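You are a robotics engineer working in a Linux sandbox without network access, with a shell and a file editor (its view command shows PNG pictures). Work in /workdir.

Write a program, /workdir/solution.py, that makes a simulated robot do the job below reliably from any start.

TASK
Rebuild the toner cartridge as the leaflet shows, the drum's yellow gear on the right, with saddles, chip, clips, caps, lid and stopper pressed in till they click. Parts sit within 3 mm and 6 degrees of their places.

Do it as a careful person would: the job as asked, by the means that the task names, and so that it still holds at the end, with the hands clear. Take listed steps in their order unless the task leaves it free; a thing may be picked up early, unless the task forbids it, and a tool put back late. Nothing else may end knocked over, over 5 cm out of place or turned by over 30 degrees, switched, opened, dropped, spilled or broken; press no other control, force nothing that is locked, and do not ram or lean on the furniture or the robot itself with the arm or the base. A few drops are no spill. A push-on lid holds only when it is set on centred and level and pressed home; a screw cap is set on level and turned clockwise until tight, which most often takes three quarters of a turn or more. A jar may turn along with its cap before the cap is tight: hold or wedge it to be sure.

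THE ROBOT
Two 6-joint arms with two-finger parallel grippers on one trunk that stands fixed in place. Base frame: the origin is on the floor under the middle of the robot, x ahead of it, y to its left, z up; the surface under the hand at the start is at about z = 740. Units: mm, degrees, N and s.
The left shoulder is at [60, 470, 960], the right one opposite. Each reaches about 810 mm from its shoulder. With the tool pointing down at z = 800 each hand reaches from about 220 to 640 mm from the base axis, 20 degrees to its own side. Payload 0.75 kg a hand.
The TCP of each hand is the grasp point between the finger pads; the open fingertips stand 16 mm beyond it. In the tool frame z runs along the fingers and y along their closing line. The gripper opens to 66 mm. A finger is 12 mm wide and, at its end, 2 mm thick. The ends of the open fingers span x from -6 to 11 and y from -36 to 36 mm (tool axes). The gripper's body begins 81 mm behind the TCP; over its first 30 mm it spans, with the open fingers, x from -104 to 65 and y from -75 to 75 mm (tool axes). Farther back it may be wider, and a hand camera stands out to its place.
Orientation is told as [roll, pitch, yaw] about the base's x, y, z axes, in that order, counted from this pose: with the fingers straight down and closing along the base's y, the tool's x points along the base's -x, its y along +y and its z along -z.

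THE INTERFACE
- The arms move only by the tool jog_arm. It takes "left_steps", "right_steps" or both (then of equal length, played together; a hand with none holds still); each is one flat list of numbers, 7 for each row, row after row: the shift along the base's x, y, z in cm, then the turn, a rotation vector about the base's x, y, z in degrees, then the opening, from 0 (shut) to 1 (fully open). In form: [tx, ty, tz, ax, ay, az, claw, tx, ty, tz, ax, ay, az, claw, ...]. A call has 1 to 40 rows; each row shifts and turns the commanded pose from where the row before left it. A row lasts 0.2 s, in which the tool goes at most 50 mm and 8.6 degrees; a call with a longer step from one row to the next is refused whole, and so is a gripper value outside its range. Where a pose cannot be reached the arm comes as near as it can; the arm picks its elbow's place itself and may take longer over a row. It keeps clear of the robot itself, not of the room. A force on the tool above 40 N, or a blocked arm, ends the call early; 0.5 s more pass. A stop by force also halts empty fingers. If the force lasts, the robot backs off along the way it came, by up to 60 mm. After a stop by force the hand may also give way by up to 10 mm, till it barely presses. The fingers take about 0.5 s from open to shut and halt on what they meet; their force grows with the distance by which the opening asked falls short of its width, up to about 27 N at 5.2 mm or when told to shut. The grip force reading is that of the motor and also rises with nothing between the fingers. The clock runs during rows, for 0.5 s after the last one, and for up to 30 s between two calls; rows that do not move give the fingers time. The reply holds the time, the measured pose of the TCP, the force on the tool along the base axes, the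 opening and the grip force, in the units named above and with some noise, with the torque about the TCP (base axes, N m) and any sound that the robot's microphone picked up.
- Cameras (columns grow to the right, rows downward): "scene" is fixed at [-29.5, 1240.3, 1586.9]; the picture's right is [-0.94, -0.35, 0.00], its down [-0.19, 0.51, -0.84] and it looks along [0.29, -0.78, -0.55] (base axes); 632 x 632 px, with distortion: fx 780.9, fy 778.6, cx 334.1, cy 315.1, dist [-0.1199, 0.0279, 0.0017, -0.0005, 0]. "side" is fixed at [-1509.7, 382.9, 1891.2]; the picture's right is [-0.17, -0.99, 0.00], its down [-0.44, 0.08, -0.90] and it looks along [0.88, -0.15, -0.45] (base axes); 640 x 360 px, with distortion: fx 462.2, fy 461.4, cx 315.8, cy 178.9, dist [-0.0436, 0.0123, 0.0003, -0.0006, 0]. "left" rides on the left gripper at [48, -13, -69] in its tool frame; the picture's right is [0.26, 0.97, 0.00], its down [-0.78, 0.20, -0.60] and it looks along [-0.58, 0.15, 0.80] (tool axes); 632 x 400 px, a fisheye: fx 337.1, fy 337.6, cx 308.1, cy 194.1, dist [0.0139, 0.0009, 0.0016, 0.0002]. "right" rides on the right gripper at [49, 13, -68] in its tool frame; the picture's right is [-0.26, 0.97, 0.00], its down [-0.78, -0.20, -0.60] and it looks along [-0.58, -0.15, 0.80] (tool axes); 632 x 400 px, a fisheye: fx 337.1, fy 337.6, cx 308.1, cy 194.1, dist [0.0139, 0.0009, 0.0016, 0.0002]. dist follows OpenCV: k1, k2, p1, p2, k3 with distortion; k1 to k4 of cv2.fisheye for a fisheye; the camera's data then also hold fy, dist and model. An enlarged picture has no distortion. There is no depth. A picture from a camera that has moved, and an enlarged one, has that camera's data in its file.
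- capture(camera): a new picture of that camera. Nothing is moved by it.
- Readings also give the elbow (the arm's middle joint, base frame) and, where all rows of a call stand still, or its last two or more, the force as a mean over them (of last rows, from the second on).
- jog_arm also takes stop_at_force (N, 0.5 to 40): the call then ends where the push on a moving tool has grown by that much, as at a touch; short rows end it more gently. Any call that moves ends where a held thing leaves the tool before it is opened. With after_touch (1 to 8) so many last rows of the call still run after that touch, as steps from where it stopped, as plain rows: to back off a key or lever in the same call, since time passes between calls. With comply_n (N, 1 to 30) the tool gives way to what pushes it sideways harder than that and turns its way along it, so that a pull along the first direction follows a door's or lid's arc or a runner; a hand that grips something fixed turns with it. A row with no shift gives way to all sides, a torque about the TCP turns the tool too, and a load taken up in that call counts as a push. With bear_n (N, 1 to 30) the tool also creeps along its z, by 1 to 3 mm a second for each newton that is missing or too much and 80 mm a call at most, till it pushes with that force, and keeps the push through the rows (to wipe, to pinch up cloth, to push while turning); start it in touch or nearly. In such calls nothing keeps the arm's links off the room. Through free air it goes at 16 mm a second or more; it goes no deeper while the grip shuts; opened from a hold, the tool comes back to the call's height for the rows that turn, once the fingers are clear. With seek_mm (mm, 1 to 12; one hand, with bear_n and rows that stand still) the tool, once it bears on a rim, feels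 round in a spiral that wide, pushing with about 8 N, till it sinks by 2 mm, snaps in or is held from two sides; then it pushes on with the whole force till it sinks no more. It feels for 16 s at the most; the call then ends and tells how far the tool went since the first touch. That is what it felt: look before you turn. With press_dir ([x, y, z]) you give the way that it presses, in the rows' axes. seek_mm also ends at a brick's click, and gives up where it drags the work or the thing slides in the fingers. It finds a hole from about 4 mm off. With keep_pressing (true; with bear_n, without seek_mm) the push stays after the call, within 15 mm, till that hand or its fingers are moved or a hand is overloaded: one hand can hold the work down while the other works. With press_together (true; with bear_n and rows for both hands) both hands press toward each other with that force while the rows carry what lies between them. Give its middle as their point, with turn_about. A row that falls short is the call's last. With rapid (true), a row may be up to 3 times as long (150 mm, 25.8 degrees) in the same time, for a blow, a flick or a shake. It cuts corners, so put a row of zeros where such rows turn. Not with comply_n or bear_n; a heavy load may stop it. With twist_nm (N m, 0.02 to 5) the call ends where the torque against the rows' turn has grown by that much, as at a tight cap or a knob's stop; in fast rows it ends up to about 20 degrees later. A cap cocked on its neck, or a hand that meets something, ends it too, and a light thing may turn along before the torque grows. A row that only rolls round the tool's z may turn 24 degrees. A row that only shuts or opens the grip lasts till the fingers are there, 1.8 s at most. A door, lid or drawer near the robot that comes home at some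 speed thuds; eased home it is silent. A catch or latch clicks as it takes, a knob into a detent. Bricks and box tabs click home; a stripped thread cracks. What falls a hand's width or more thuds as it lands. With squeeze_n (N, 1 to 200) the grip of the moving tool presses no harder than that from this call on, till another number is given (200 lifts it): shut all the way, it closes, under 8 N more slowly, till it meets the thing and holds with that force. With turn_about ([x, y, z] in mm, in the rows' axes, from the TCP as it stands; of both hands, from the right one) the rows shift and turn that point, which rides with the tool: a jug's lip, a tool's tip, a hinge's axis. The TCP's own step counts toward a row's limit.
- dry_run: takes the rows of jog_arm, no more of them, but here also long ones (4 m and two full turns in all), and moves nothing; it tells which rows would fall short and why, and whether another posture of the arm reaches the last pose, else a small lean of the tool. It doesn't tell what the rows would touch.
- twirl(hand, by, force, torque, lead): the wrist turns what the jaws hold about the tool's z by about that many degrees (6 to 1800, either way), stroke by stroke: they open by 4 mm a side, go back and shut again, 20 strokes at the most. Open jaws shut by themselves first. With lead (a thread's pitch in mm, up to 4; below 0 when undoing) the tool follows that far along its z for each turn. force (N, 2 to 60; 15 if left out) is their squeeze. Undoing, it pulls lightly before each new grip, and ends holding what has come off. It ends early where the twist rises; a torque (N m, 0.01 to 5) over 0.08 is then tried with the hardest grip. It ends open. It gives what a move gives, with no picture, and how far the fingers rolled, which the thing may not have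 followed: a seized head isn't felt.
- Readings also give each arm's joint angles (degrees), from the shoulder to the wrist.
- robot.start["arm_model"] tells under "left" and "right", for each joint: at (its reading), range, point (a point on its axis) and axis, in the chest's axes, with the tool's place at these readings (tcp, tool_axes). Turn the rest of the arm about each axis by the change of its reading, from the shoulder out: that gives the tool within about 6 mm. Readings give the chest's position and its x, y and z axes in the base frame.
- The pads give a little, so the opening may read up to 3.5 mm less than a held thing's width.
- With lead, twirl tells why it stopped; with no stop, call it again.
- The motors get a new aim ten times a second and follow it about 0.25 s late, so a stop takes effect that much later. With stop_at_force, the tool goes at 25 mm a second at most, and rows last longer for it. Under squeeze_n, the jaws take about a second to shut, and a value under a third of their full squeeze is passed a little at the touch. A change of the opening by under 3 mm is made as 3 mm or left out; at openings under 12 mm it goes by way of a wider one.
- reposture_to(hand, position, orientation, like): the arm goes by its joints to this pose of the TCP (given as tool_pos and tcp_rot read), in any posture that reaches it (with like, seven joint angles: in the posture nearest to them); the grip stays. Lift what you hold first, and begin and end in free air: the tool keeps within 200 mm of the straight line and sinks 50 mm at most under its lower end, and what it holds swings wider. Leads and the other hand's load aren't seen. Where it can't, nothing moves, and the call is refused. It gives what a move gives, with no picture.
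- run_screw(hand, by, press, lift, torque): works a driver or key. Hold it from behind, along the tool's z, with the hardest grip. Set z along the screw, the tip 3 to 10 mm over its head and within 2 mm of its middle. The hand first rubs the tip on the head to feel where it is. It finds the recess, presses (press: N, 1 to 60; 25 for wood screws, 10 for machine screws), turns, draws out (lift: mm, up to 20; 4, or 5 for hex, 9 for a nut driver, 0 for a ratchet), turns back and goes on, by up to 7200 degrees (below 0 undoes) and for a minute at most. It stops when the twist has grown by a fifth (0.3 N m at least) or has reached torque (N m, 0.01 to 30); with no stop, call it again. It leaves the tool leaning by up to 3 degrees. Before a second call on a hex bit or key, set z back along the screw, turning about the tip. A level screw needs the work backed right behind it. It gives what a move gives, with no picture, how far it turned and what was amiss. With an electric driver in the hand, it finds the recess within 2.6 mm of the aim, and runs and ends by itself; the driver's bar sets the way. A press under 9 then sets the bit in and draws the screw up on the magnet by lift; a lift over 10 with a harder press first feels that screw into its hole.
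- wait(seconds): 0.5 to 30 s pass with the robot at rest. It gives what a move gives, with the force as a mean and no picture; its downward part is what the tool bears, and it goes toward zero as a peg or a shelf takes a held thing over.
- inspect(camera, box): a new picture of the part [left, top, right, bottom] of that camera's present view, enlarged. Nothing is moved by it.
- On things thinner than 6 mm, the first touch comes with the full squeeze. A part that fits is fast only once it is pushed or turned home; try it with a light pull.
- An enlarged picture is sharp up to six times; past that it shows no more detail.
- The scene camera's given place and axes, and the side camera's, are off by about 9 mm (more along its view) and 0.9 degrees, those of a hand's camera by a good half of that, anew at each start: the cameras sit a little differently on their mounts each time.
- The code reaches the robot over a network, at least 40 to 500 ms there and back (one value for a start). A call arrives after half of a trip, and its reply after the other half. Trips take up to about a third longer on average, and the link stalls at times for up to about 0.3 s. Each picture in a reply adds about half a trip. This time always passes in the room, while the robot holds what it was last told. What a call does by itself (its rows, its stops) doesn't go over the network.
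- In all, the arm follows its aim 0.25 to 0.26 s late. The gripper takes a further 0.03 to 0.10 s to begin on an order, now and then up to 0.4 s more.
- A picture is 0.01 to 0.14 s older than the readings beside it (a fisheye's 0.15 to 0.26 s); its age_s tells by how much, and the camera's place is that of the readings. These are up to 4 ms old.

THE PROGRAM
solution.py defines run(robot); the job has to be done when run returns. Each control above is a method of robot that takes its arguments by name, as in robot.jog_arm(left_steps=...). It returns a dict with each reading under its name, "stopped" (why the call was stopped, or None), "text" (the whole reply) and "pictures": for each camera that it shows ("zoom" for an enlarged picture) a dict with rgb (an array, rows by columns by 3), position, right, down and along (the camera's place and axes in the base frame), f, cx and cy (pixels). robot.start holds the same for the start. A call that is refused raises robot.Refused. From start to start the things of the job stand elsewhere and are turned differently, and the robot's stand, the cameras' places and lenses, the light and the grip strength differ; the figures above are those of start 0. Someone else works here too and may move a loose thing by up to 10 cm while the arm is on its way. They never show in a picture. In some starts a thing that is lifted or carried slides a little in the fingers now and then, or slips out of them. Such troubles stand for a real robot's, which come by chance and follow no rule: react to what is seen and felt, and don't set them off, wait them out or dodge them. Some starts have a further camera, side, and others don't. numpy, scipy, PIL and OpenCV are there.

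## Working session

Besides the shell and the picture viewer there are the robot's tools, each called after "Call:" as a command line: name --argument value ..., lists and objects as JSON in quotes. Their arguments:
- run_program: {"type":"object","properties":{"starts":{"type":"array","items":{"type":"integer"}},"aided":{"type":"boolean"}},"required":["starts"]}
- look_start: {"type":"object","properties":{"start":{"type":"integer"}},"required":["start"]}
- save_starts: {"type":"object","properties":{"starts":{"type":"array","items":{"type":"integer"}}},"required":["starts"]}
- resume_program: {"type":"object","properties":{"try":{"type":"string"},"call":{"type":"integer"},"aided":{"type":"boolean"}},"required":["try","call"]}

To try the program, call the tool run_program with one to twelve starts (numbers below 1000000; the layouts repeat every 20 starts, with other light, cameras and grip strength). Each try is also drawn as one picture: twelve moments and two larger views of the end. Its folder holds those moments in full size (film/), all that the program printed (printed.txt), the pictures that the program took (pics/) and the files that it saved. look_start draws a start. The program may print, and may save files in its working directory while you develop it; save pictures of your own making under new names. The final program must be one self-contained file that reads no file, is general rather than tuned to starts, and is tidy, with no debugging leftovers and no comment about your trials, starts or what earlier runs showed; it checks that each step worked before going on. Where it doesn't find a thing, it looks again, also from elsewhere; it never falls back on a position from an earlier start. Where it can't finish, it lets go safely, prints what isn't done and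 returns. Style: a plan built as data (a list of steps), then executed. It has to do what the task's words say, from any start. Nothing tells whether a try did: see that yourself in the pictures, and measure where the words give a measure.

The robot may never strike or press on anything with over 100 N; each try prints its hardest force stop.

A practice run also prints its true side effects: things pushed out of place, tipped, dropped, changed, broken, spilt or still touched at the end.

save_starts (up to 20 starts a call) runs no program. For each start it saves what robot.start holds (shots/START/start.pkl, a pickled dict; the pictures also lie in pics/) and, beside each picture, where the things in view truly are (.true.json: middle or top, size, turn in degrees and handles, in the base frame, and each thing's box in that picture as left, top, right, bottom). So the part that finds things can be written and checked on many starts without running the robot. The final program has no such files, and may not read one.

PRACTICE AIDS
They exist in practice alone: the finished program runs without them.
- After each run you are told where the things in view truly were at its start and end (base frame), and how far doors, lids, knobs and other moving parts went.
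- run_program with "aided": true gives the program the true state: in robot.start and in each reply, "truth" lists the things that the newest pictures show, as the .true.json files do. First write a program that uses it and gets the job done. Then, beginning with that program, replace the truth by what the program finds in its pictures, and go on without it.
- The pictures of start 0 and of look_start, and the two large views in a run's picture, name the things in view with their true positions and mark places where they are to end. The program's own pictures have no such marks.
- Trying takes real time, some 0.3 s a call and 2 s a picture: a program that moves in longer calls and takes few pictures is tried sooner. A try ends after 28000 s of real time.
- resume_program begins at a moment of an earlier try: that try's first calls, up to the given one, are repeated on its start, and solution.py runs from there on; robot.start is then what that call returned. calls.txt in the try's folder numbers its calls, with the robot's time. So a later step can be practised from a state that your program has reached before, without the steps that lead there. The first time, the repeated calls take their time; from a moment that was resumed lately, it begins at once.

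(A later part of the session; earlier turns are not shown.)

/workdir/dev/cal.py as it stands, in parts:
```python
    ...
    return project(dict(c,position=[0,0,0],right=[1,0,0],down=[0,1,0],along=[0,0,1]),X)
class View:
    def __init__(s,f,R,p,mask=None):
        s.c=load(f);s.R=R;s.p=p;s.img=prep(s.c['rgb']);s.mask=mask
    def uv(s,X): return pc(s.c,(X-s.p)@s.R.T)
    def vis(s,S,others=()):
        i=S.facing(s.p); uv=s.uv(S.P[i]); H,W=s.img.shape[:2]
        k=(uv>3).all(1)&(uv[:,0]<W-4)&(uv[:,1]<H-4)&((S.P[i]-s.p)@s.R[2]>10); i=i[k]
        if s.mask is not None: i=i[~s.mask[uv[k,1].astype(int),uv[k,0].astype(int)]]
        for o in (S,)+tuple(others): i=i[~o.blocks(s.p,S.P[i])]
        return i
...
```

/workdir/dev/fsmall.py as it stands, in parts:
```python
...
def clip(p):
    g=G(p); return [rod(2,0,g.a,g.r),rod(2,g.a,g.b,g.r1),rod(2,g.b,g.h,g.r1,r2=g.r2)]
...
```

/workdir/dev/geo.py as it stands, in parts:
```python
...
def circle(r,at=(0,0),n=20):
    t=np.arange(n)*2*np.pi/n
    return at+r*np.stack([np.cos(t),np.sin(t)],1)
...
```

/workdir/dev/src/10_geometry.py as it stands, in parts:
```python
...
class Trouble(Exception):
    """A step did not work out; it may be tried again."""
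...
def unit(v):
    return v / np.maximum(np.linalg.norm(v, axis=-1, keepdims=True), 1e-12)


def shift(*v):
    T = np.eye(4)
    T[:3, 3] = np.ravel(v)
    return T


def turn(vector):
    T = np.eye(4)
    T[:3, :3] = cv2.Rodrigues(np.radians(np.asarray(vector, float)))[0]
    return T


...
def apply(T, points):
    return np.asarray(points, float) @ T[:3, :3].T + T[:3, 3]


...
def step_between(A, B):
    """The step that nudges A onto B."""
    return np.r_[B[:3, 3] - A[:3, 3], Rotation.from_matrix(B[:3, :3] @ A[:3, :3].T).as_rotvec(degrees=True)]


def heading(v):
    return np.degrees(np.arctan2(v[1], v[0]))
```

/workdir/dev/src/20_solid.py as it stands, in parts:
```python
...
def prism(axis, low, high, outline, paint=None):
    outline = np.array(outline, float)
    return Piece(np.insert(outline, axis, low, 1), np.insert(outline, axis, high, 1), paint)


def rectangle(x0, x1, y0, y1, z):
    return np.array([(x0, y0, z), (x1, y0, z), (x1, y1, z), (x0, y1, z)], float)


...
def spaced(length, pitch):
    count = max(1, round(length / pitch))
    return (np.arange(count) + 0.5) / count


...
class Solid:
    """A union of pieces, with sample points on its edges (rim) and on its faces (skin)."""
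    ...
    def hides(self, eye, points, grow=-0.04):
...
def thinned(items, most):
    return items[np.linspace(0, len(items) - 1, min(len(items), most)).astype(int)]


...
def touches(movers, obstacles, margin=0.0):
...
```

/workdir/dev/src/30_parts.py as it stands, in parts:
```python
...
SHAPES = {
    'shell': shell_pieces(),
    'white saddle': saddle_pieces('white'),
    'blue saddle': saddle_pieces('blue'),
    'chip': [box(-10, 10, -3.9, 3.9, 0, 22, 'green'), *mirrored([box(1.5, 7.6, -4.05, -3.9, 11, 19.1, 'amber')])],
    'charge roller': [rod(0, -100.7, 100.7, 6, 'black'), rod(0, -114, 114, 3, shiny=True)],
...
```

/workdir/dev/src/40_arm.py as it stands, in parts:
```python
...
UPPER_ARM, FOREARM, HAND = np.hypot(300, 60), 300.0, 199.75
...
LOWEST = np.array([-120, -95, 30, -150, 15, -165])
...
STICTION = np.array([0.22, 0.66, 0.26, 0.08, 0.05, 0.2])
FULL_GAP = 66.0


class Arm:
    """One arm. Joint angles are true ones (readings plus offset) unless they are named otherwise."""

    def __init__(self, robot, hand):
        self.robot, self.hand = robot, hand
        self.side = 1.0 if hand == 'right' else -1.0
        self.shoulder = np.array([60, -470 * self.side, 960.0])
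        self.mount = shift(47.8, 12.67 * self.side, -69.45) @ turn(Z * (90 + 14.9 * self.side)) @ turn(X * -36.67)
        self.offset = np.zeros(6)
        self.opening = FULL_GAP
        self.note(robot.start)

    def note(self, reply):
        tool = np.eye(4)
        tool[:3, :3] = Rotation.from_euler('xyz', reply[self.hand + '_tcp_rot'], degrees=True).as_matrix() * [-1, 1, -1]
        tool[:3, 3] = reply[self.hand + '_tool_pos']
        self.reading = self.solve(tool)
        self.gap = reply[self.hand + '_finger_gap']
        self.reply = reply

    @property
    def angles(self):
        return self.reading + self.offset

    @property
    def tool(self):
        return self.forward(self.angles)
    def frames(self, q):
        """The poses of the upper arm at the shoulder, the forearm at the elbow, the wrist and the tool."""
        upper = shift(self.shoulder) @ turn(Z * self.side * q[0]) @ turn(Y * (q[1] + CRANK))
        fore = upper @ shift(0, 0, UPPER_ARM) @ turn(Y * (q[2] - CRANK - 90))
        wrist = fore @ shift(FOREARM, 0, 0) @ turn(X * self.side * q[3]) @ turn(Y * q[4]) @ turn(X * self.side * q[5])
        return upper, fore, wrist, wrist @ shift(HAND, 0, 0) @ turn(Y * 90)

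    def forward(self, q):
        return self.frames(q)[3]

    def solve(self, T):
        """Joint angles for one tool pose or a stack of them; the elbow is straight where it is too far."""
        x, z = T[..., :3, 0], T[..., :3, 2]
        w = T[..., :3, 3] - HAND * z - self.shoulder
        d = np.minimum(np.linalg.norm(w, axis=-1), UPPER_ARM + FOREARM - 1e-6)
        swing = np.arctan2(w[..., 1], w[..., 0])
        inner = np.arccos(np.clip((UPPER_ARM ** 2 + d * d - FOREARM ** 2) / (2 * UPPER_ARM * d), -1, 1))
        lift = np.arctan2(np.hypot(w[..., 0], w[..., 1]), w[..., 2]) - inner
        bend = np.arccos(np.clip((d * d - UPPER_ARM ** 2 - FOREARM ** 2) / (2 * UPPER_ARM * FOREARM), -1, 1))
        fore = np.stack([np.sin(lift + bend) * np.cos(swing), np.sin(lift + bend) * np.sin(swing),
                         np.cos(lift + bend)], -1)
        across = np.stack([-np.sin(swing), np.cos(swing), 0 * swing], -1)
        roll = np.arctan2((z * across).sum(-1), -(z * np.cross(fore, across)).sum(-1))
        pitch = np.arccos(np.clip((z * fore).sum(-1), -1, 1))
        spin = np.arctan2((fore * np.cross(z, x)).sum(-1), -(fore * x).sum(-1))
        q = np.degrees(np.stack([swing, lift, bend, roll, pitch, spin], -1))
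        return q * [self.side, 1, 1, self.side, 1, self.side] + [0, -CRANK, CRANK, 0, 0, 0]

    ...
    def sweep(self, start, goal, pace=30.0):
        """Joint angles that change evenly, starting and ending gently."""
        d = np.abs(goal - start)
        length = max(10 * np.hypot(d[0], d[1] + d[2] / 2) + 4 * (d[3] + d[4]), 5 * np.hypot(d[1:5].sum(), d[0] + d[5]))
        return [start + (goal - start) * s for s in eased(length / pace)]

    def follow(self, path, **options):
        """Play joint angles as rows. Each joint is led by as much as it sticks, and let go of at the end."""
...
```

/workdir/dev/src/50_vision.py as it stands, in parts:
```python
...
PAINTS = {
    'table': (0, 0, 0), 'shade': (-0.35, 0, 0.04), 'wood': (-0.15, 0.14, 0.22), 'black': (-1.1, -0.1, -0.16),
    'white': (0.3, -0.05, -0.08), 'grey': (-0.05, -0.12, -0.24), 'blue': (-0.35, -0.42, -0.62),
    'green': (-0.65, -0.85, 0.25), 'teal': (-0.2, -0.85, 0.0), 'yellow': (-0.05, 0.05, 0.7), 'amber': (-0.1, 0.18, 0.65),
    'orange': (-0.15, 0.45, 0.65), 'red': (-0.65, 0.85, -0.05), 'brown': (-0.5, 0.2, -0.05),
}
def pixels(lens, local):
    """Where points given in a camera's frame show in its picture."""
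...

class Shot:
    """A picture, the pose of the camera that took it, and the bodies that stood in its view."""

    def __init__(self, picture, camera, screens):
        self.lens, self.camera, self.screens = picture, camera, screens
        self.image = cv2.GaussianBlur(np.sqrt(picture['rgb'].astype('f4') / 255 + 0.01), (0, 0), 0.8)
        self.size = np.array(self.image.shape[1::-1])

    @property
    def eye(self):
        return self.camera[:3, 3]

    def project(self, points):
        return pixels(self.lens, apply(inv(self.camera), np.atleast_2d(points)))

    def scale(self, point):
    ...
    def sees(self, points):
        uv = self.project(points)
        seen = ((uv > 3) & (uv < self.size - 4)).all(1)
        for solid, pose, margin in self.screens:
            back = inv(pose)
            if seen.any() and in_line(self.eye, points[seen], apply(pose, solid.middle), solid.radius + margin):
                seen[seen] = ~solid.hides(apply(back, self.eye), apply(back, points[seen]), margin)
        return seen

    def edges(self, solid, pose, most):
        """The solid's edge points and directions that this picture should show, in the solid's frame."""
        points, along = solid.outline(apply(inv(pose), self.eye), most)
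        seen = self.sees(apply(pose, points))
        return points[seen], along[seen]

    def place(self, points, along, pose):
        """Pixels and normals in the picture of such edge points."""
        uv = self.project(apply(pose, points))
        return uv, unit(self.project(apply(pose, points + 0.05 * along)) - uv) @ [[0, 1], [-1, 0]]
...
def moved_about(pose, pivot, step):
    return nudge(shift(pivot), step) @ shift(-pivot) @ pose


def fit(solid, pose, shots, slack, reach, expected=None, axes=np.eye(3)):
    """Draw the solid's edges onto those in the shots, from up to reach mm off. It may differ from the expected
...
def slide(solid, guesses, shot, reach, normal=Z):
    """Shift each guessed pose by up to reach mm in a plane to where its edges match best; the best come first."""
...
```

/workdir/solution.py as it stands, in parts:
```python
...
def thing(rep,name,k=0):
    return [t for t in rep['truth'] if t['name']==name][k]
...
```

```bash
cd /workdir/dev/src; cat >> 30_parts.py <<'EOF'


def upright(up):
    """The turn that brings a direction to the vertical."""
    up = unit(np.array(up, float))
    axis = np.cross(up, Z) if abs(up[2]) < 1 else X
    return turn(unit(axis) * np.degrees(np.arccos(up[2])))


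def about(axis, step, through=(0, 0, 0)):
    return np.array([shift(through) @ turn(axis * a) @ shift(-np.array(through)) for a in np.arange(0, 360, step)])


class Kind:
    """What is known of a kind of thing.

    ups: the directions that may point up where it lies, the likeliest first
    same: the turns that leave it as it was
    grips: where the fingers may meet it: (middle, closing direction, width)
    """

    def __init__(self, name, ups, same, grips, rolls=False):
        self.name, self.same, self.grips, self.rolls = name, same, grips, rolls
        self.long = max(np.ptp(np.r_[p.a, p.b], axis=0).max() for p in SHAPES[name]) > 100
        self.solid = Solid(SHAPES[name], 1.5 if self.long else 0.6)
        self.rests = [self.lying(upright(up)) for up in ups]

    def lying(self, R):
        """The pose, so turned, on the table with its middle over the origin."""
        middle = apply(R, self.solid.middle)
        return shift(-middle[0], -middle[1], TABLE - round(apply(R, self.solid.corners)[:, 2].min() * 2 - 0.4) / 2) @ R


def along(reach, y, z, width):
    return [((x, y, z), Y, width) for x in (0, -reach / 3, reach / 3, -2 * reach / 3, 2 * reach / 3, -reach, reach)]


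def roller(name, width):
    return Kind(name, [Z], about(X, 10), along(51, 0, 0, width), rolls=True)


ONCE, TWICE, ROUND = about(Z, 360), about(Z, 180), about(Z, 15)
KINDS = {kind.name: kind for kind in [
    Kind('shell', [Z], ONCE, []),
    *[Kind(name, [X, Z, Y, -Z], TWICE, [((0, 0, 9.5), Y, 14), ((0, 0, 7.5), Y, 14), ((0, 0, 6), X, 12)])
      for name in ('white saddle', 'blue saddle')],
    Kind('chip', [-Y, Z, Y, X, -X, -Z], ONCE, [((0, -1, 16), X, 20), ((0, 0, 11), X, 20), ((0, 0, 13), Y, 8)]),
    roller('charge roller', 12), roller('developer roller', 14), roller('drum', 24), roller('auger', 10),
    Kind('lid', [Z], ONCE, along(24, 0, 14, 14) + along(90, 0, 6, 38)),
    Kind('wiper', [Z], ONCE, along(75, -8.2, 7, 1.6)),
    Kind('stopper', [Z, -Z, (1, 0, -0.25)], ROUND, [((0, 0, 14), Y, 16)]),
    Kind('cap', [X, Z, Y, (0.8, 0, -0.6)], TWICE, [((0, 0, 7), Y, 52), ((0, 0, 7), X, 12)]),
    Kind('clip', [Z, X, -Z], ROUND, [((0, 0, 7), Y, 13)]),
    Kind('cover', [Z], TWICE, along(96, 0, 5, 48)),
]}
RACK = 16.0


class Part:
    """A thing of the job: where it belongs in the shell's frame, and where it was last seen."""

    def __init__(self, kind, seat=(0, 0, 0)):
        self.kind, self.seat = KINDS[kind], shift(seat)
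        self.solid = self.kind.solid
        self.pose = None
        self.fitted = False

    @property
    def middle(self):
        return apply(self.pose, self.solid.middle)

    @property
    def body(self):
        return Body(self.solid, self.pose)
EOF
cat >> 40_arm.py <<'EOF'
EOF
python3 - <<'EOF'
s=open('40_arm.py').read()
s=s.replace('''FULL_GAP = 66.0

''','''FULL_GAP = 66.0

FINGER = Solid([Piece(rectangle(-1.8, 7.8, 0, 1.6, 16), rectangle(-16.5, 23, 3.5, 19, -28)),
                Piece(rectangle(-16.5, 23, 3.5, 19, -28), rectangle(-24, 24, 4, 22, -45)),
                box(-18, 24, 2, 20, -68, -45)], 1.5)
PALM = Solid([box(-18, 24, -74, 74, -98, -68), box(42, 65, -25, 25, -95, -70), box(-28, 28, -28, 28, -200, -98),
              prism(1, -22, 22, [(-98.5, -95.7), (-60.5, -113.5), (-20, -110), (-20, -134), (-70, -134), (-108, -116.5)])], 4)
UPPER_LINK = Solid([box(-45, 45, -45, 45, 60, UPPER_ARM + 35)], 10)
FORE_LINK = Solid([box(-30, FOREARM + 30, -35, 35, -30, 30)], 10)


class FingerEdges:
    """The edges of both fingers that show in the hand's own camera."""
    CORNERS = np.array([(15.7, 16.1, -20.2), (7.9, 1.58, 16.2), (7.8, 0.18, 15.95), (-1.65, -0.08, 15.2), (-13.5, 3.1, -19.8)])
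    middle, radius = np.array([3, 0, 8.0]), 10.0

    def __init__(self, gap):
        rows = np.array([np.r_[a + (b - a) * s + Y * gap / 2, unit(b - a)] for a, b in zip(self.CORNERS, self.CORNERS[1:])
                         for s in spaced(np.linalg.norm(b - a), 0.5)])
        self.rows = np.r_[rows, rows * [1, -1, 1, 1, -1, 1]]

    def outline(self, eye, most):
        return np.split(thinned(self.rows, most), 2, 1)


def fingers(tool, gap, margin=0.0):
    return [Body(FINGER, tool @ np.diag([1, k, 1, 1]) @ shift(Y * gap / 2), margin) for k in (1, -1)]

''')
s=s.replace('''    def solve(self, T):''','''    def bodies(self, q, gap):
        upper, fore, _, tool = self.frames(q)
        return fingers(tool, gap) + [Body(PALM, tool, 4), Body(FORE_LINK, fore, 10), Body(UPPER_LINK, upper, 10)]

    def solve(self, T):''')
s=s.replace('''        self.opening = FULL_GAP
''','''        self.opening = FULL_GAP
        self.lens = robot.start['pictures'][hand]
        self.held = self.grasp = None
''')
open('40_arm.py','w').write(s)
EOF
cat > 60_rig.py <<'EOF'
# ---------------------------------------------------------------- moving about and looking

FURNITURE = [Body(Solid([piece], 200), np.eye(4)) for piece in (
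    box(150, 1000, -1000, 1000, 600, TABLE), box(-400, 175, -700, 700, 600, 840), box(765, 1000, -1000, 1000, 600, 1000))]
LEAFLET = Solid([prism(1, -250, 250, [(0, TABLE), (200, TABLE), (200, 1000), (60, 1000)])], 200)
DOWN = turn(Y * 180)


class Rig:
    """Both arms among the things on the table."""

    def __init__(self, robot, parts):
        self.robot = robot
        self.arms = [Arm(robot, 'left'), Arm(robot, 'right')]
        self.shell, self.parts = Part('shell'), parts
        self.fixtures = []

    def other(self, arm):
        return self.arms[arm is self.arms[0]]

    def things(self, but=()):
        """The bodies of all that has been found, held things too."""
        for arm in self.arms:
            if arm.held:
                arm.held.pose = arm.tool @ inv(arm.grasp)
        return [p.body for p in [self.shell, *self.parts] if p.pose is not None and p not in but]

    def obstacles(self, but=()):
        return FURNITURE + self.fixtures + self.things(but)

    def clear(self, arm, path, margin):
        """Whether the arm, with what it holds, keeps that far from everything along a path of joint angles."""
        other = self.other(arm)
        around = self.obstacles([arm.held]) + [b._replace(margin=b.margin + 25) for b in other.bodies(other.angles, other.gap)]
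        for q in path:
            movers = arm.bodies(q, arm.gap)
            if arm.held:
                load = Body(arm.held.solid, arm.forward(q) @ inv(arm.grasp))
                if touches([load], movers[3:]):
                    return False
                movers.append(load)
            if touches(movers, around, margin):
                return False
        return True

    def route(self, arm, goal):
        """A path of joint angles through free air to a tool pose, or None."""
        start, end = arm.angles, arm.solve(goal)
        for rise, fall in ((0, 0), (6, 6), (0, 12), (12, 0), (12, 12), (22, 22), (35, 35)):
            stops = [start, *([start - np.eye(6)[1] * rise] if rise else []), *([end - np.eye(6)[1] * fall] if fall else []), end]
            legs = list(zip(stops, stops[1:]))
            checks = [q for a, b in legs for q in arm.sweep(a, b, 18)]
            away = [q for q in checks if np.abs(q - start).max() > 2.5]
            if min(q[1] for q in stops) > LOWEST[1] - 5 and self.clear(arm, away[::4] + away, 7):
                return [q for a, b in legs for q in arm.sweep(a, b, 20 if arm.held else 32)]

    def travel(self, arm, goal):
        path = self.route(arm, goal)
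        if path is None and not self.parked(self.other(arm)):
            self.park(self.other(arm))
            path = self.route(arm, goal)
        if path is None:
            raise Trouble('there is no free way for the %s arm' % arm.hand)
        self.drive(arm, path)

    def drive(self, arm, path):
        stopped = arm.follow(path)
        if stopped:
            raise Trouble('the %s arm was stopped: %s' % (arm.hand, stopped))

    def parking(self, arm):
        return shift(300, -450 * arm.side, 960) @ DOWN

    def parked(self, arm):
        return np.linalg.norm(step_between(arm.tool, self.parking(arm))) < 40

    def park(self, arm):
        if not self.parked(arm):
            path = self.route(arm, self.parking(arm))
            self.drive(arm, path or arm.sweep(arm.angles, arm.angles - np.eye(6)[1] * 15) + arm.sweep(
                arm.angles - np.eye(6)[1] * 15, arm.solve(self.parking(arm))))

    def screens(self, arm, tool, but):
        """What may stand in the view of an arm's camera."""
        other = self.other(arm)
        others = [b._replace(margin=b.margin + 3) for b in other.bodies(other.angles, other.gap)]
        return fingers(tool, arm.gap, 1.5) + others + [b._replace(margin=0.7) for b in self.things(but)]

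    def shoot(self, arm, points=None, but=()):
        """A picture from an arm's camera, enlarged to take in the points if there are any."""
        camera = arm.tool @ arm.mount
        if points is None:
            picture = self.robot.capture(camera=arm.hand)['pictures'][arm.hand]
        else:
            size = np.array(arm.lens['rgb'].shape[1::-1])
            uv = np.clip(pixels(arm.lens, apply(inv(camera), points)), 0, size)
            least = max(105, 60 * arm.lens['f'] / np.linalg.norm(np.mean(points, 0) - camera[:3, 3]))
            half = np.minimum(max(np.ptp(uv, axis=0).max(), least), size) / 2
            middle = np.clip((uv.min(0) + uv.max(0)) / 2, half, size - half)
            frame = [int(v) for v in (*(middle - half), *(middle + half))]
            picture = self.robot.inspect(camera=arm.hand, box=frame)['pictures']['zoom']
        return Shot(picture, camera, self.screens(arm, arm.tool, but))

    def viewpoints(self, arm, target, distances, leans):
        """Tool poses within reach whose camera has the target in front of it, with their strain."""
        ray = apply(arm.mount @ turn(X * 11), Z) - arm.mount[:3, 3]
        spins = about(Z, 20) @ turn(X * 180) @ upright(ray) @ shift(-arm.mount[:3, 3])
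        poses = np.concatenate([shift(target) @ turn(Z * side) @ turn(Y * lean) @ shift(Z * distance) @ spins
                                for distance in distances for lean in leans for side in range(0, 360, 30 if lean else 360)])
        strain = arm.strain(poses)
        return poses[strain < np.inf], strain[strain < np.inf]

    def share_seen(self, arm, tool, points, but):
        view = View(arm.lens, tool @ arm.mount, self.screens(arm, tool, but))
        return view.sees(points).mean()

    def face(self, arms, points, distances, leans, but=(), dislike=None, enough=0.95):
        """Bring one of the arms to where its camera sees the points; returns that arm."""
        target, options = points.mean(0), []
        for arm in arms:
            poses, cost = self.viewpoints(arm, target, distances, leans)
            cost += np.abs(arm.solve(poses) - arm.angles) @ [1, 1, 1, 1, 1, 0.5] / 400
            cost += dislike(arm, poses) if dislike else 0
            options += [(c, arm, pose) for c, pose in zip(cost, poses)]
        options.sort(key=lambda option: option[0])
        for need in (enough, 0.75 * enough, 0.4 * enough):
            for _, arm, pose in options[:400]:
                if self.share_seen(arm, pose, points, but) >= need and self.clear(arm, [arm.solve(pose)], 25):
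                    self.travel(arm, pose)
                    return arm
        raise Trouble('no camera can be brought to see [%d, %d, %d]' % tuple(target))
EOF
python3 - <<'EOF'
s=open('50_vision.py').read()
s=s.replace('''class Shot:
    """A picture, the pose of the camera that took it, and the bodies that stood in its view."""

    def __init__(self, picture, camera, screens):
        self.lens, self.camera, self.screens = picture, camera, screens
        self.image = cv2.GaussianBlur(np.sqrt(picture['rgb'].astype('f4') / 255 + 0.01), (0, 0), 0.8)
        self.size = np.array(self.image.shape[1::-1])
''','''class View:
    """A camera at a pose, and the bodies that stand in its view."""

    def __init__(self, lens, camera, screens):
        self.lens, self.camera, self.screens = lens, camera, screens
        self.size = np.array(lens['rgb'].shape[1::-1])
''')
s=s.replace('''        return seen

    def edges''','''        return seen


class Shot(View):
    """A view and its picture."""

    @cached_property
    def image(self):
        return cv2.GaussianBlur(np.sqrt(self.lens['rgb'].astype('f4') / 255 + 0.01), (0, 0), 0.8)

    def edges''')
s+='''

CELL, CORNER, CELLS = 2.5, np.array([190, -680.0]), (240, 544)


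def chart(shots, height):
    """The table from above, at a height: for each paint, how likely it is in each cell."""
    cells = np.c_[np.indices(CELLS).reshape(2, -1).T * CELL + CORNER, np.full(np.prod(CELLS), height)]
    sums, weights = np.zeros((len(PAINTS), *CELLS), 'f4'), np.full(CELLS, 1e-6, 'f4')
    for shot in shots:
        rays = cells - shot.eye
        coarse = cells.reshape(*CELLS, 3)[2::4, 2::4]
        seen = shot.sees(coarse.reshape(-1, 3)).reshape(coarse.shape[:2]).astype('u1')
        weight = cv2.erode(seen, np.ones((3, 3))).repeat(4, 0).repeat(4, 1) * (300 / np.linalg.norm(rays, axis=1).reshape(CELLS)) ** 6
        uv = shot.project(cells).reshape(*CELLS, 2).astype('f4')
        sums += np.array([cv2.remap(shot.paints[name], uv, None, cv2.INTER_LINEAR) for name in PAINTS]) * weight
        weights += weight
    return dict(zip(PAINTS, sums / (weights + 0.01)))


def sightings(kind, rest, shots, count):
    """The poses at which the shots look most like a thing of this kind in this rest, with their scores."""
    solid = kind.solid
    eye = apply(inv(rest), Z * 1e4)
    top = np.flatnonzero(((solid.normals @ rest[2, :3]) > 0.6) & solid.paints.astype(bool))
    top = top[~solid.hides(eye, solid.skin[top])]
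    points, paints = apply(rest, solid.skin[top]), solid.paints[top]
    names, areas = np.unique(paints, return_counts=True)
    samples = [(name, p[:2], share / min(area, 40)) for name, area, share in zip(names, areas, areas ** 0.3 / (areas ** 0.3).sum())
               for p in points[paints == name][np.random.default_rng(0).permutation(area)[:40]]]
    half = np.abs(apply(rest, solid.corners)[:, :2]).max(0) + 9
    samples += [(names[areas.argmax()], half * (s, k)[::order], -1 / 40)
                for s in np.linspace(-1, 1, 10) for k in (-1, 1) for order in (1, -1)]
    pad = int(np.linalg.norm(half) / CELL) + 2
    maps = {name: np.pad(m, pad) for name, m in chart(shots, points[:, 2].mean() - 2).items()}
    best, yaws = np.full(CELLS, -1.0, 'f4'), np.zeros(CELLS)
    for yaw in np.arange(0, 360, np.clip(400 / solid.radius, 3, 45)):
        score, R = np.zeros(CELLS, 'f4'), turn(Z * yaw)[:2, :2]
        for name, point, weight in samples:
            i, j = (R @ point / CELL).round().astype(int) + pad
            score += np.float32(weight) * maps[name][i:i + CELLS[0], j:j + CELLS[1]]
        yaws[score > best] = yaw
        best = np.maximum(best, score)
    found = []
    for _ in range(count):
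        i, j = np.unravel_index(best.argmax(), CELLS)
        found.append((best[i, j], shift(*(CORNER + CELL * np.array([i, j])), 0) @ turn(Z * yaws[i, j]) @ rest))
        cv2.circle(best, (int(j), int(i)), int(min(half.max(), 40) / CELL), -1, -1)
    return found
'''
open('50_vision.py','w').write(s)
EOF
cat > 70_senses.py <<'EOF'
# ---------------------------------------------------------------- calibrating and finding

def grid_over(middle, half_x, half_y):
    return middle + np.array([(x * half_x, y * half_y, 0) for x in (-1, 0, 1) for y in (-1, 0, 1)])


def bounds(solid, pose, margin=0.0):
    return apply(pose, list(product(*zip(solid.low - margin, solid.high + margin))))


class Senses(Rig):
    """The rig, able to learn its own errors and to find the things."""

    def measure_mount(self, arm):
        """Find where the camera truly sits on the hand, from the look of the fingers."""
        edges = FingerEdges(arm.gap)
        for attempt in range(4):
            tool = arm.tool
            shot = self.shoot(arm, bounds(FINGER, tool @ shift(0, -8, 0), 0)[1::2] + 0 if False else apply(tool, edges.rows[::8, :3]))
            shot.screens = []
            ray = unit(apply(tool, edges.middle) - shot.eye)
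            guesses = slide(edges, [shift(ray * d) @ tool for d in range(-15, 16, 3)], shot, 16, ray)
            seen, found = max((fit(edges, pose, [shot], (9, 9, 9, 0.4, 0.4, 0.4), 2.5, tool) for pose in guesses[:3]),
                              key=lambda result: result[1])
            LOG('mount', arm.hand, found, (inv(seen) @ shot.camera)[:3, 3] - arm.mount[:3, 3])
            if found > 0.75:
                arm.mount = inv(seen) @ shot.camera
                return
            self.travel(arm, shift(60, 70 * arm.side, 0) @ tool)
        raise Trouble('the %s camera does not show the fingers' % arm.hand)

    def overview(self, arm, spots):
        """Wide pictures of the table round each spot."""
        shots = []
        for x, y in spots:
            self.face([arm], grid_over([x, y, TABLE], 90, 110), (300, 340), (0, 15, 30), [self.shell, *self.parts],
                      lambda arm, poses: 2 * (1 - unit((poses @ arm.mount)[:, :3, 3] - [x, y, TABLE])[:, 2]) ** 0.5, 0.7)
            shots.append(self.shoot(arm, but=[self.shell, *self.parts]))
        return shots

    def shell_in(self, shot, guesses, doubt):
        """The shell's pose as one shot has it when the camera's own is doubt mm off, and how well it fits."""
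        solid = self.shell.solid
        ray = unit(apply(guesses[0], solid.middle) - shot.eye)
        spread = (-1, -0.5, 0, 0.5, 1) if doubt > 6 else (0,)
        guesses = [shift(ray * far * doubt / 2) @ moved_about(pose, apply(pose, solid.middle), np.r_[0, 0, 0, ray * roll * doubt / 7])
                   for pose in guesses for far in spread for roll in spread]
        fits = [fit(solid, pose, [shot], (20, 20, 20, 5, 5, 5), 5) for pose in slide(solid, guesses, shot, doubt + 5, ray)[:4]]
        pose, _ = max(fits, key=lambda result: result[1], default=(guesses[0], 0))
        return fit(solid, pose, [shot], (20, 20, 20, 5, 5, 5), 2.5)

    def calibrate(self):
        """Find the joints' offsets and the shell, from pictures of the shell in many postures."""
        shell, sights = self.shell, []
        for arm in self.arms:
            self.park(arm)
            self.measure_mount(arm)
        for arm in self.arms:
            if shell.pose is None:
                shots = self.overview(arm, [(500, -30 * arm.side)])
                shell.pose = sightings(shell.kind, shell.kind.rests[0], shots, 1)[0][1]
                self.fixtures = [Body(LEAFLET, shift(shell.middle[0] + 70, shell.middle[1], 0))]
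            tried, good = [], 0
            while good < 7 and len(tried) < 14:
                def sameness(arm, poses):
                    gaps = [np.linalg.norm((arm.solve(poses) - q) / (25, 30, 40, 45, 40, 90), axis=1) for q in tried]
                    return sum(4 * np.exp(-gap ** 2 / 3) for gap in gaps) + 0.5 * (not tried) * np.abs(poses[:, 2, 2] + 1)
                self.face([arm], apply(shell.pose, grid_over(Z * 25, 110, 45)), (240, 300), (0, 20, 35, 48) if good else (0, 20),
                          [shell], sameness, 0.75)
                tried.append(arm.angles)
                shot = self.shoot(arm, bounds(shell.solid, shell.pose, 10 if good > 2 else 30), [shell])
                flipped = moved_about(shell.pose, shell.middle, np.r_[0, 0, 0, 0, 0, 180])
                pose, found = max((self.shell_in(shot, [guess], (45, 30, 20, 10)[min(good, 3)])
                                   for guess in [shell.pose, flipped][:1 if len(sights) > 1 else 2]), key=lambda result: result[1])
                LOG('calib', arm.hand, found, arm.angles, step_between(shell.pose, pose))
                if found > 0.5:
                    good += 1
                    sights.append((arm, arm.reading, inv(shot.camera) @ pose))
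                    self.solve_offsets(sights, pose)
            if good < 5:
                raise Trouble('the %s camera cannot make out the shell' % arm.hand)
            self.park(arm)

    def solve_offsets(self, sights, latest):
        """The joint offsets, slight turns of the cameras and shell pose that explain the sights best."""
        tip = FingerEdges.middle

        def unpack(x):
            errors = {arm: (e[:6], moved_about(arm.mount, tip, np.r_[0, 0, 0, e[6:]])) for arm, e in zip(self.arms, x[3:].reshape(2, 9))}
            return shift(x[0], x[1], TABLE) @ turn(Z * x[2]), errors

        def misfit(x):
            pose, errors = unpack(x)
            seen = [step_between(pose, arm.forward(reading + errors[arm][0]) @ errors[arm][1] @ local) for arm, reading, local in sights]
            seen = np.array(seen) / (0.7, 0.7, 0.7, 0.25, 0.25, 0.2)
            LOG.last = seen
            soften = (1 + (seen ** 2).sum(1, keepdims=True) / 12) ** -0.35
            return np.r_[(seen * soften).ravel(), x[3:] / np.tile((0.6, 0.8, 0.8, 2, 2, 3, 0.2, 0.2, 0.2), 2)]

        start = np.r_[latest[:2, 3], heading(latest[:, 0]), np.ravel([np.r_[arm.offset, 0, 0, 0] for arm in self.arms])]
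        self.shell.pose, errors = unpack(least_squares(misfit, start).x)
        for arm in self.arms:
            arm.offset = errors[arm][0]
        self.errors = errors
        LOG('  solved', [a.offset for a in self.arms], np.sqrt((LOG.last ** 2).mean(0)))
EOF
cat > /workdir/dev/t6.py <<'EOF'
def LOG(*a):
    with open('log.txt','a') as f: print(*[round(float(x),2) if isinstance(x,(float,np.floating)) else x for x in a],file=f)
import pickle,time,traceback
np.set_printoptions(precision=2,suppress=True,linewidth=200)
def run(robot):
    t=time.process_time()
    r=Senses(robot,[])
    try:
        r.calibrate()
        for a in r.arms: LOG(a.hand,a.offset,step_between(a.mount,r.errors[a][1])); a.mount=r.errors[a][1]
        LOG('shell',r.shell.middle,heading(r.shell.pose[:,0]),time.process_time()-t)
        shots=[]
        for a in r.arms:
            shots+=r.overview(a,[(x,-y*a.side) for x,y in ((300,90),(500,110),(600,380),(330,420))]); r.park(a)
        pickle.dump([(s.lens,s.camera,[(b.pose,b.margin) for b in s.screens[:2]]) for s in shots],open('survey.pkl','wb'))
    except Exception: LOG(traceback.format_exc()); print(traceback.format_exc()[-600:])
    LOG('cpu',time.process_time()-t)
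EOF
cd /workdir; python3 - <<'EOF'
s=open('dev/src/70_senses.py').read()
s=s.replace("bounds(FINGER, tool @ shift(0, -8, 0), 0)[1::2] + 0 if False else ","")
open('dev/src/70_senses.py','w').write(s)
EOF
cat > dev/build.sh <<'EOF'
#!/bin/bash
# build.sh [extra files]: concatenates the sources into solution.py
cd /workdir; python3 - "$@" <<'PY'
import glob,sys
open('solution.py','w').write('\n\n\n'.join(open(f).read().strip('\n') for f in sorted(glob.glob('dev/src/*.py'))+sys.argv[1:])+'\n')
PY
python3 -m py_compile solution.py && wc -l solution.py; rm -rf __pycache__
EOF
chmod +x dev/build.sh; dev/build.sh dev/t6.py
```

```text
980 solution.py
```

Call:
run_program --starts '[16]'

```text
start 16: the program ran to its end; ended at 349 s after 76 calls; force stops 0; side effects: none; picture: runs/019_start16/film.png
truly, at the start (base frame, mm): cartridge shell middle [452.0, 20.0, 763.0], turned -91.0 degrees; charge roller middle [311.0, 276.0, 762.0], turned -71.0 degrees; toner auger middle [360.0, 292.0, 763.0], turned -71.0 degrees; developer roller middle [409.0, 309.0, 763.0], turned -71.0 degrees; imaging drum middle [459.0, 326.0, 768.0], turned -71.0 degrees; drum wiper middle [341.0, -397.0, 746.0], turned 29.0 degrees; drum cover middle [503.0, -320.0, 745.0], turned -90.0 degrees; white roller saddle middle [307.0, 114.0, 746.0], turned 85.0 degrees; wiper clip middle [423.0, -208.0, 746.0], turned 97.0 degrees; bearing cap middle [318.0, -42.0, 746.0], turned 168.0 degrees; blue roller saddle middle [332.0, 46.0, 746.0], turned -117.0 degrees; wiper clip middle [345.0, -162.0, 746.0], turned 109.0 degrees; bearing cap middle [258.0, -93.0, 750.0], turned -28.0 degrees; counter chip middle [262.0, -16.0, 744.0], turned 178.0 degrees; hopper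 lid middle [574.0, -284.0, 750.0], turned 87.0 degrees; hopper stopper middle [335.0, -242.0, 750.0], turned -112.0 degrees
truly, at the end (base frame, mm): cartridge shell middle [452.0, 20.0, 763.0], turned -91.0 degrees; charge roller middle [311.0, 276.0, 762.0], turned -71.0 degrees; toner auger middle [360.0, 292.0, 763.0], turned -71.0 degrees; developer roller middle [409.0, 309.0, 763.0], turned -71.0 degrees; imaging drum middle [459.0, 326.0, 768.0], turned -71.0 degrees; drum wiper middle [341.0, -397.0, 746.0], turned 29.0 degrees; drum cover middle [503.0, -320.0, 745.0], turned -90.0 degrees; white roller saddle middle [307.0, 114.0, 746.0], turned 85.0 degrees; wiper clip middle [423.0, -208.0, 746.0], turned 97.0 degrees; bearing cap middle [318.0, -42.0, 746.0], turned 168.0 degrees; blue roller saddle middle [332.0, 46.0, 746.0], turned -117.0 degrees; wiper clip middle [345.0, -162.0, 746.0], turned 109.0 degrees; bearing cap middle [258.0, -93.0, 750.0], turned -28.0 degrees; counter chip middle [262.0, -16.0, 744.0], turned 178.0 degrees; hopper lid middle [574.0, -284.0, 750.0], turned 87.0 degrees; hopper stopper middle [335.0, -242.0, 750.0], turned -112.0 degrees
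```

```bash
cd /workdir; cat runs/019_start16/log.txt; ls runs/019_start16/pics/*.png | wc -l
```

```text
mount left 0.95 [ 7.49 -3.28 -3.42]
mount right 0.99 [ 0.89  2.62 -8.33]
calib left 0.66 [ 44.75  28.51  69.33  10.41  58.52 141.05] [   7.87   -6.47    0.36    0.67   -0.08 -176.93]
  solved [array([ 0.  , -0.02,  0.01,  0.17,  0.3 ,  0.26]), array([0., 0., 0., 0., 0., 0.])] [0.   0.   0.01 0.01 0.02 0.  ]
calib left 0.64 [  33.53   30.88   70.69   15.95   60.21 -146.33] [-1.54  1.01 -2.19  0.58  0.17  0.03]
  solved [array([-0.  , -0.05,  0.02,  0.41,  0.03,  0.19]), array([0., 0., 0., 0., 0., 0.])] [0.45 0.27 1.05 0.79 0.48 0.17]
calib left 0.63 [  81.76   47.43   66.78  -64.85   74.56 -134.93] [-0.64 -9.08  3.44 -1.78 -0.53 -1.39]
  solved [array([-0.  ,  0.16, -0.21,  1.35,  0.52, -1.66]), array([0., 0., 0., 0., 0., 0.])] [1.27 0.99 0.47 0.98 1.09 0.24]
calib left 0.72 [ 56.92   7.42 120.63 -57.33  25.85 -25.55] [ 2.21 -0.44  0.7  -0.03 -0.08  0.13]
  solved [array([-0.  , -0.05,  0.16,  1.35,  0.33, -1.7 ]), array([0., 0., 0., 0., 0., 0.])] [1.38 0.99 0.49 0.79 0.91 0.21]
calib left 0.69 [ 31.18  11.86 124.14 102.29  34.93  19.25] [ 0.33  0.17 -0.32 -0.25 -0.09 -0.13]
  solved [array([-0.  , -0.09,  0.2 ,  1.35,  0.34, -1.71]), array([0., 0., 0., 0., 0., 0.])] [1.31 0.84 0.49 0.77 0.86 0.33]
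calib left 0.65 [ 74.67  38.34  68.73 -39.01  64.33 151.12] [ 0.28 -0.53  0.12 -0.14  0.5   0.05]
  solved [array([-0.  , -0.03,  0.13,  1.33,  0.36, -1.68]), array([0., 0., 0., 0., 0., 0.])] [1.31 0.91 0.53 0.67 1.03 0.32]
calib left 0.68 [38.57 44.81 41.56 21.18 96.7  16.78] [-0.28  0.06  0.45 -0.17  0.29 -0.07]
  solved [array([-0.  ,  0.  ,  0.09,  1.3 ,  0.37, -1.69]), array([0., 0., 0., 0., 0., 0.])] [1.2  0.91 0.6  0.61 0.99 0.35]
calib right 0.64 [51.5  33.15 63.58 11.76 65.46 84.32] [-3.51 10.93  3.34  3.02  2.61 -3.36]
  solved [array([-0.24,  0.02,  0.06,  1.29,  0.37, -1.68]), array([ 0.91,  0.2 ,  0.12, -3.01,  0.79, -2.38])] [1.13 0.89 0.57 0.62 0.91 0.33]
calib right 0.66 [  36.58   36.91   60.75   14.68   63.07 -142.3 ] [-1.23  2.71 -1.4   0.02  0.34  0.11]
  solved [array([-0.43,  0.02,  0.06,  1.3 ,  0.37, -1.66]), array([ 0.64,  0.25, -0.08, -2.82,  0.86, -2.87])] [1.09 0.93 0.71 0.81 0.88 0.32]
calib right 0.64 [  77.72   57.41   55.99  -65.89   71.74 -137.07] [-1.08  0.2   0.07  0.36  0.11 -0.04]
  solved [array([-0.36,  0.04,  0.03,  1.3 ,  0.38, -1.6 ]), array([ 0.59,  0.18,  0.05, -2.75,  0.87, -3.  ])] [1.07 0.89 0.65 0.84 0.86 0.39]
calib right 0.7 [ 59.34  11.78 120.64 -87.93  24.99 -12.16] [-0.42  0.71  1.39  0.48  0.07  0.28]
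  solved [array([-0.33,  0.06,  0.01,  1.3 ,  0.38, -1.55]), array([ 0.57,  0.14,  0.15, -2.71,  0.86, -3.08])] [1.01 0.84 0.7  0.9  0.84 0.45]
calib right 0.67 [ 36.46  14.96 119.26 103.95  30.68  21.99] [ 0.19 -2.08 -0.42  0.19  0.2  -0.08]
  solved [array([-0.31,  0.07, -0.01,  1.3 ,  0.38, -1.52]), array([ 0.61,  0.17,  0.11, -2.74,  0.91, -3.09])] [0.98 0.88 0.73 0.92 0.81 0.5 ]
calib right 0.69 [ 75.33  48.56  50.42 -37.04  70.61 145.78] [ 0.11 -0.5   0.96  0.03  0.37 -0.12]
  solved [array([-0.33,  0.07, -0.  ,  1.3 ,  0.38, -1.53]), array([ 0.61,  0.23,  0.06, -2.75,  0.92, -3.1 ])] [0.95 0.83 0.8  0.89 0.86 0.49]
calib right 0.69 [  42.19   16.07  101.56   10.53   22.15 -148.26] [-1.38 -0.7  -0.19  0.32  0.24  0.11]
  solved [array([-0.33,  0.07, -0.01,  1.3 ,  0.38, -1.52]), array([ 0.61,  0.24,  0.03, -2.75,  0.91, -3.12])] [0.94 0.87 0.77 0.92 0.83 0.47]
left [-0.33  0.07 -0.01  1.3   0.38 -1.52] [ 0.12  0.09  0.06  0.06 -0.08  0.  ]
right [ 0.61  0.24  0.03 -2.75  0.91 -3.12] [-0.22 -0.14 -0.14 -0.09  0.15 -0.01]
shell [449.62  17.56 763.7 ] -90.84 10.67
cpu 11.22
29
```

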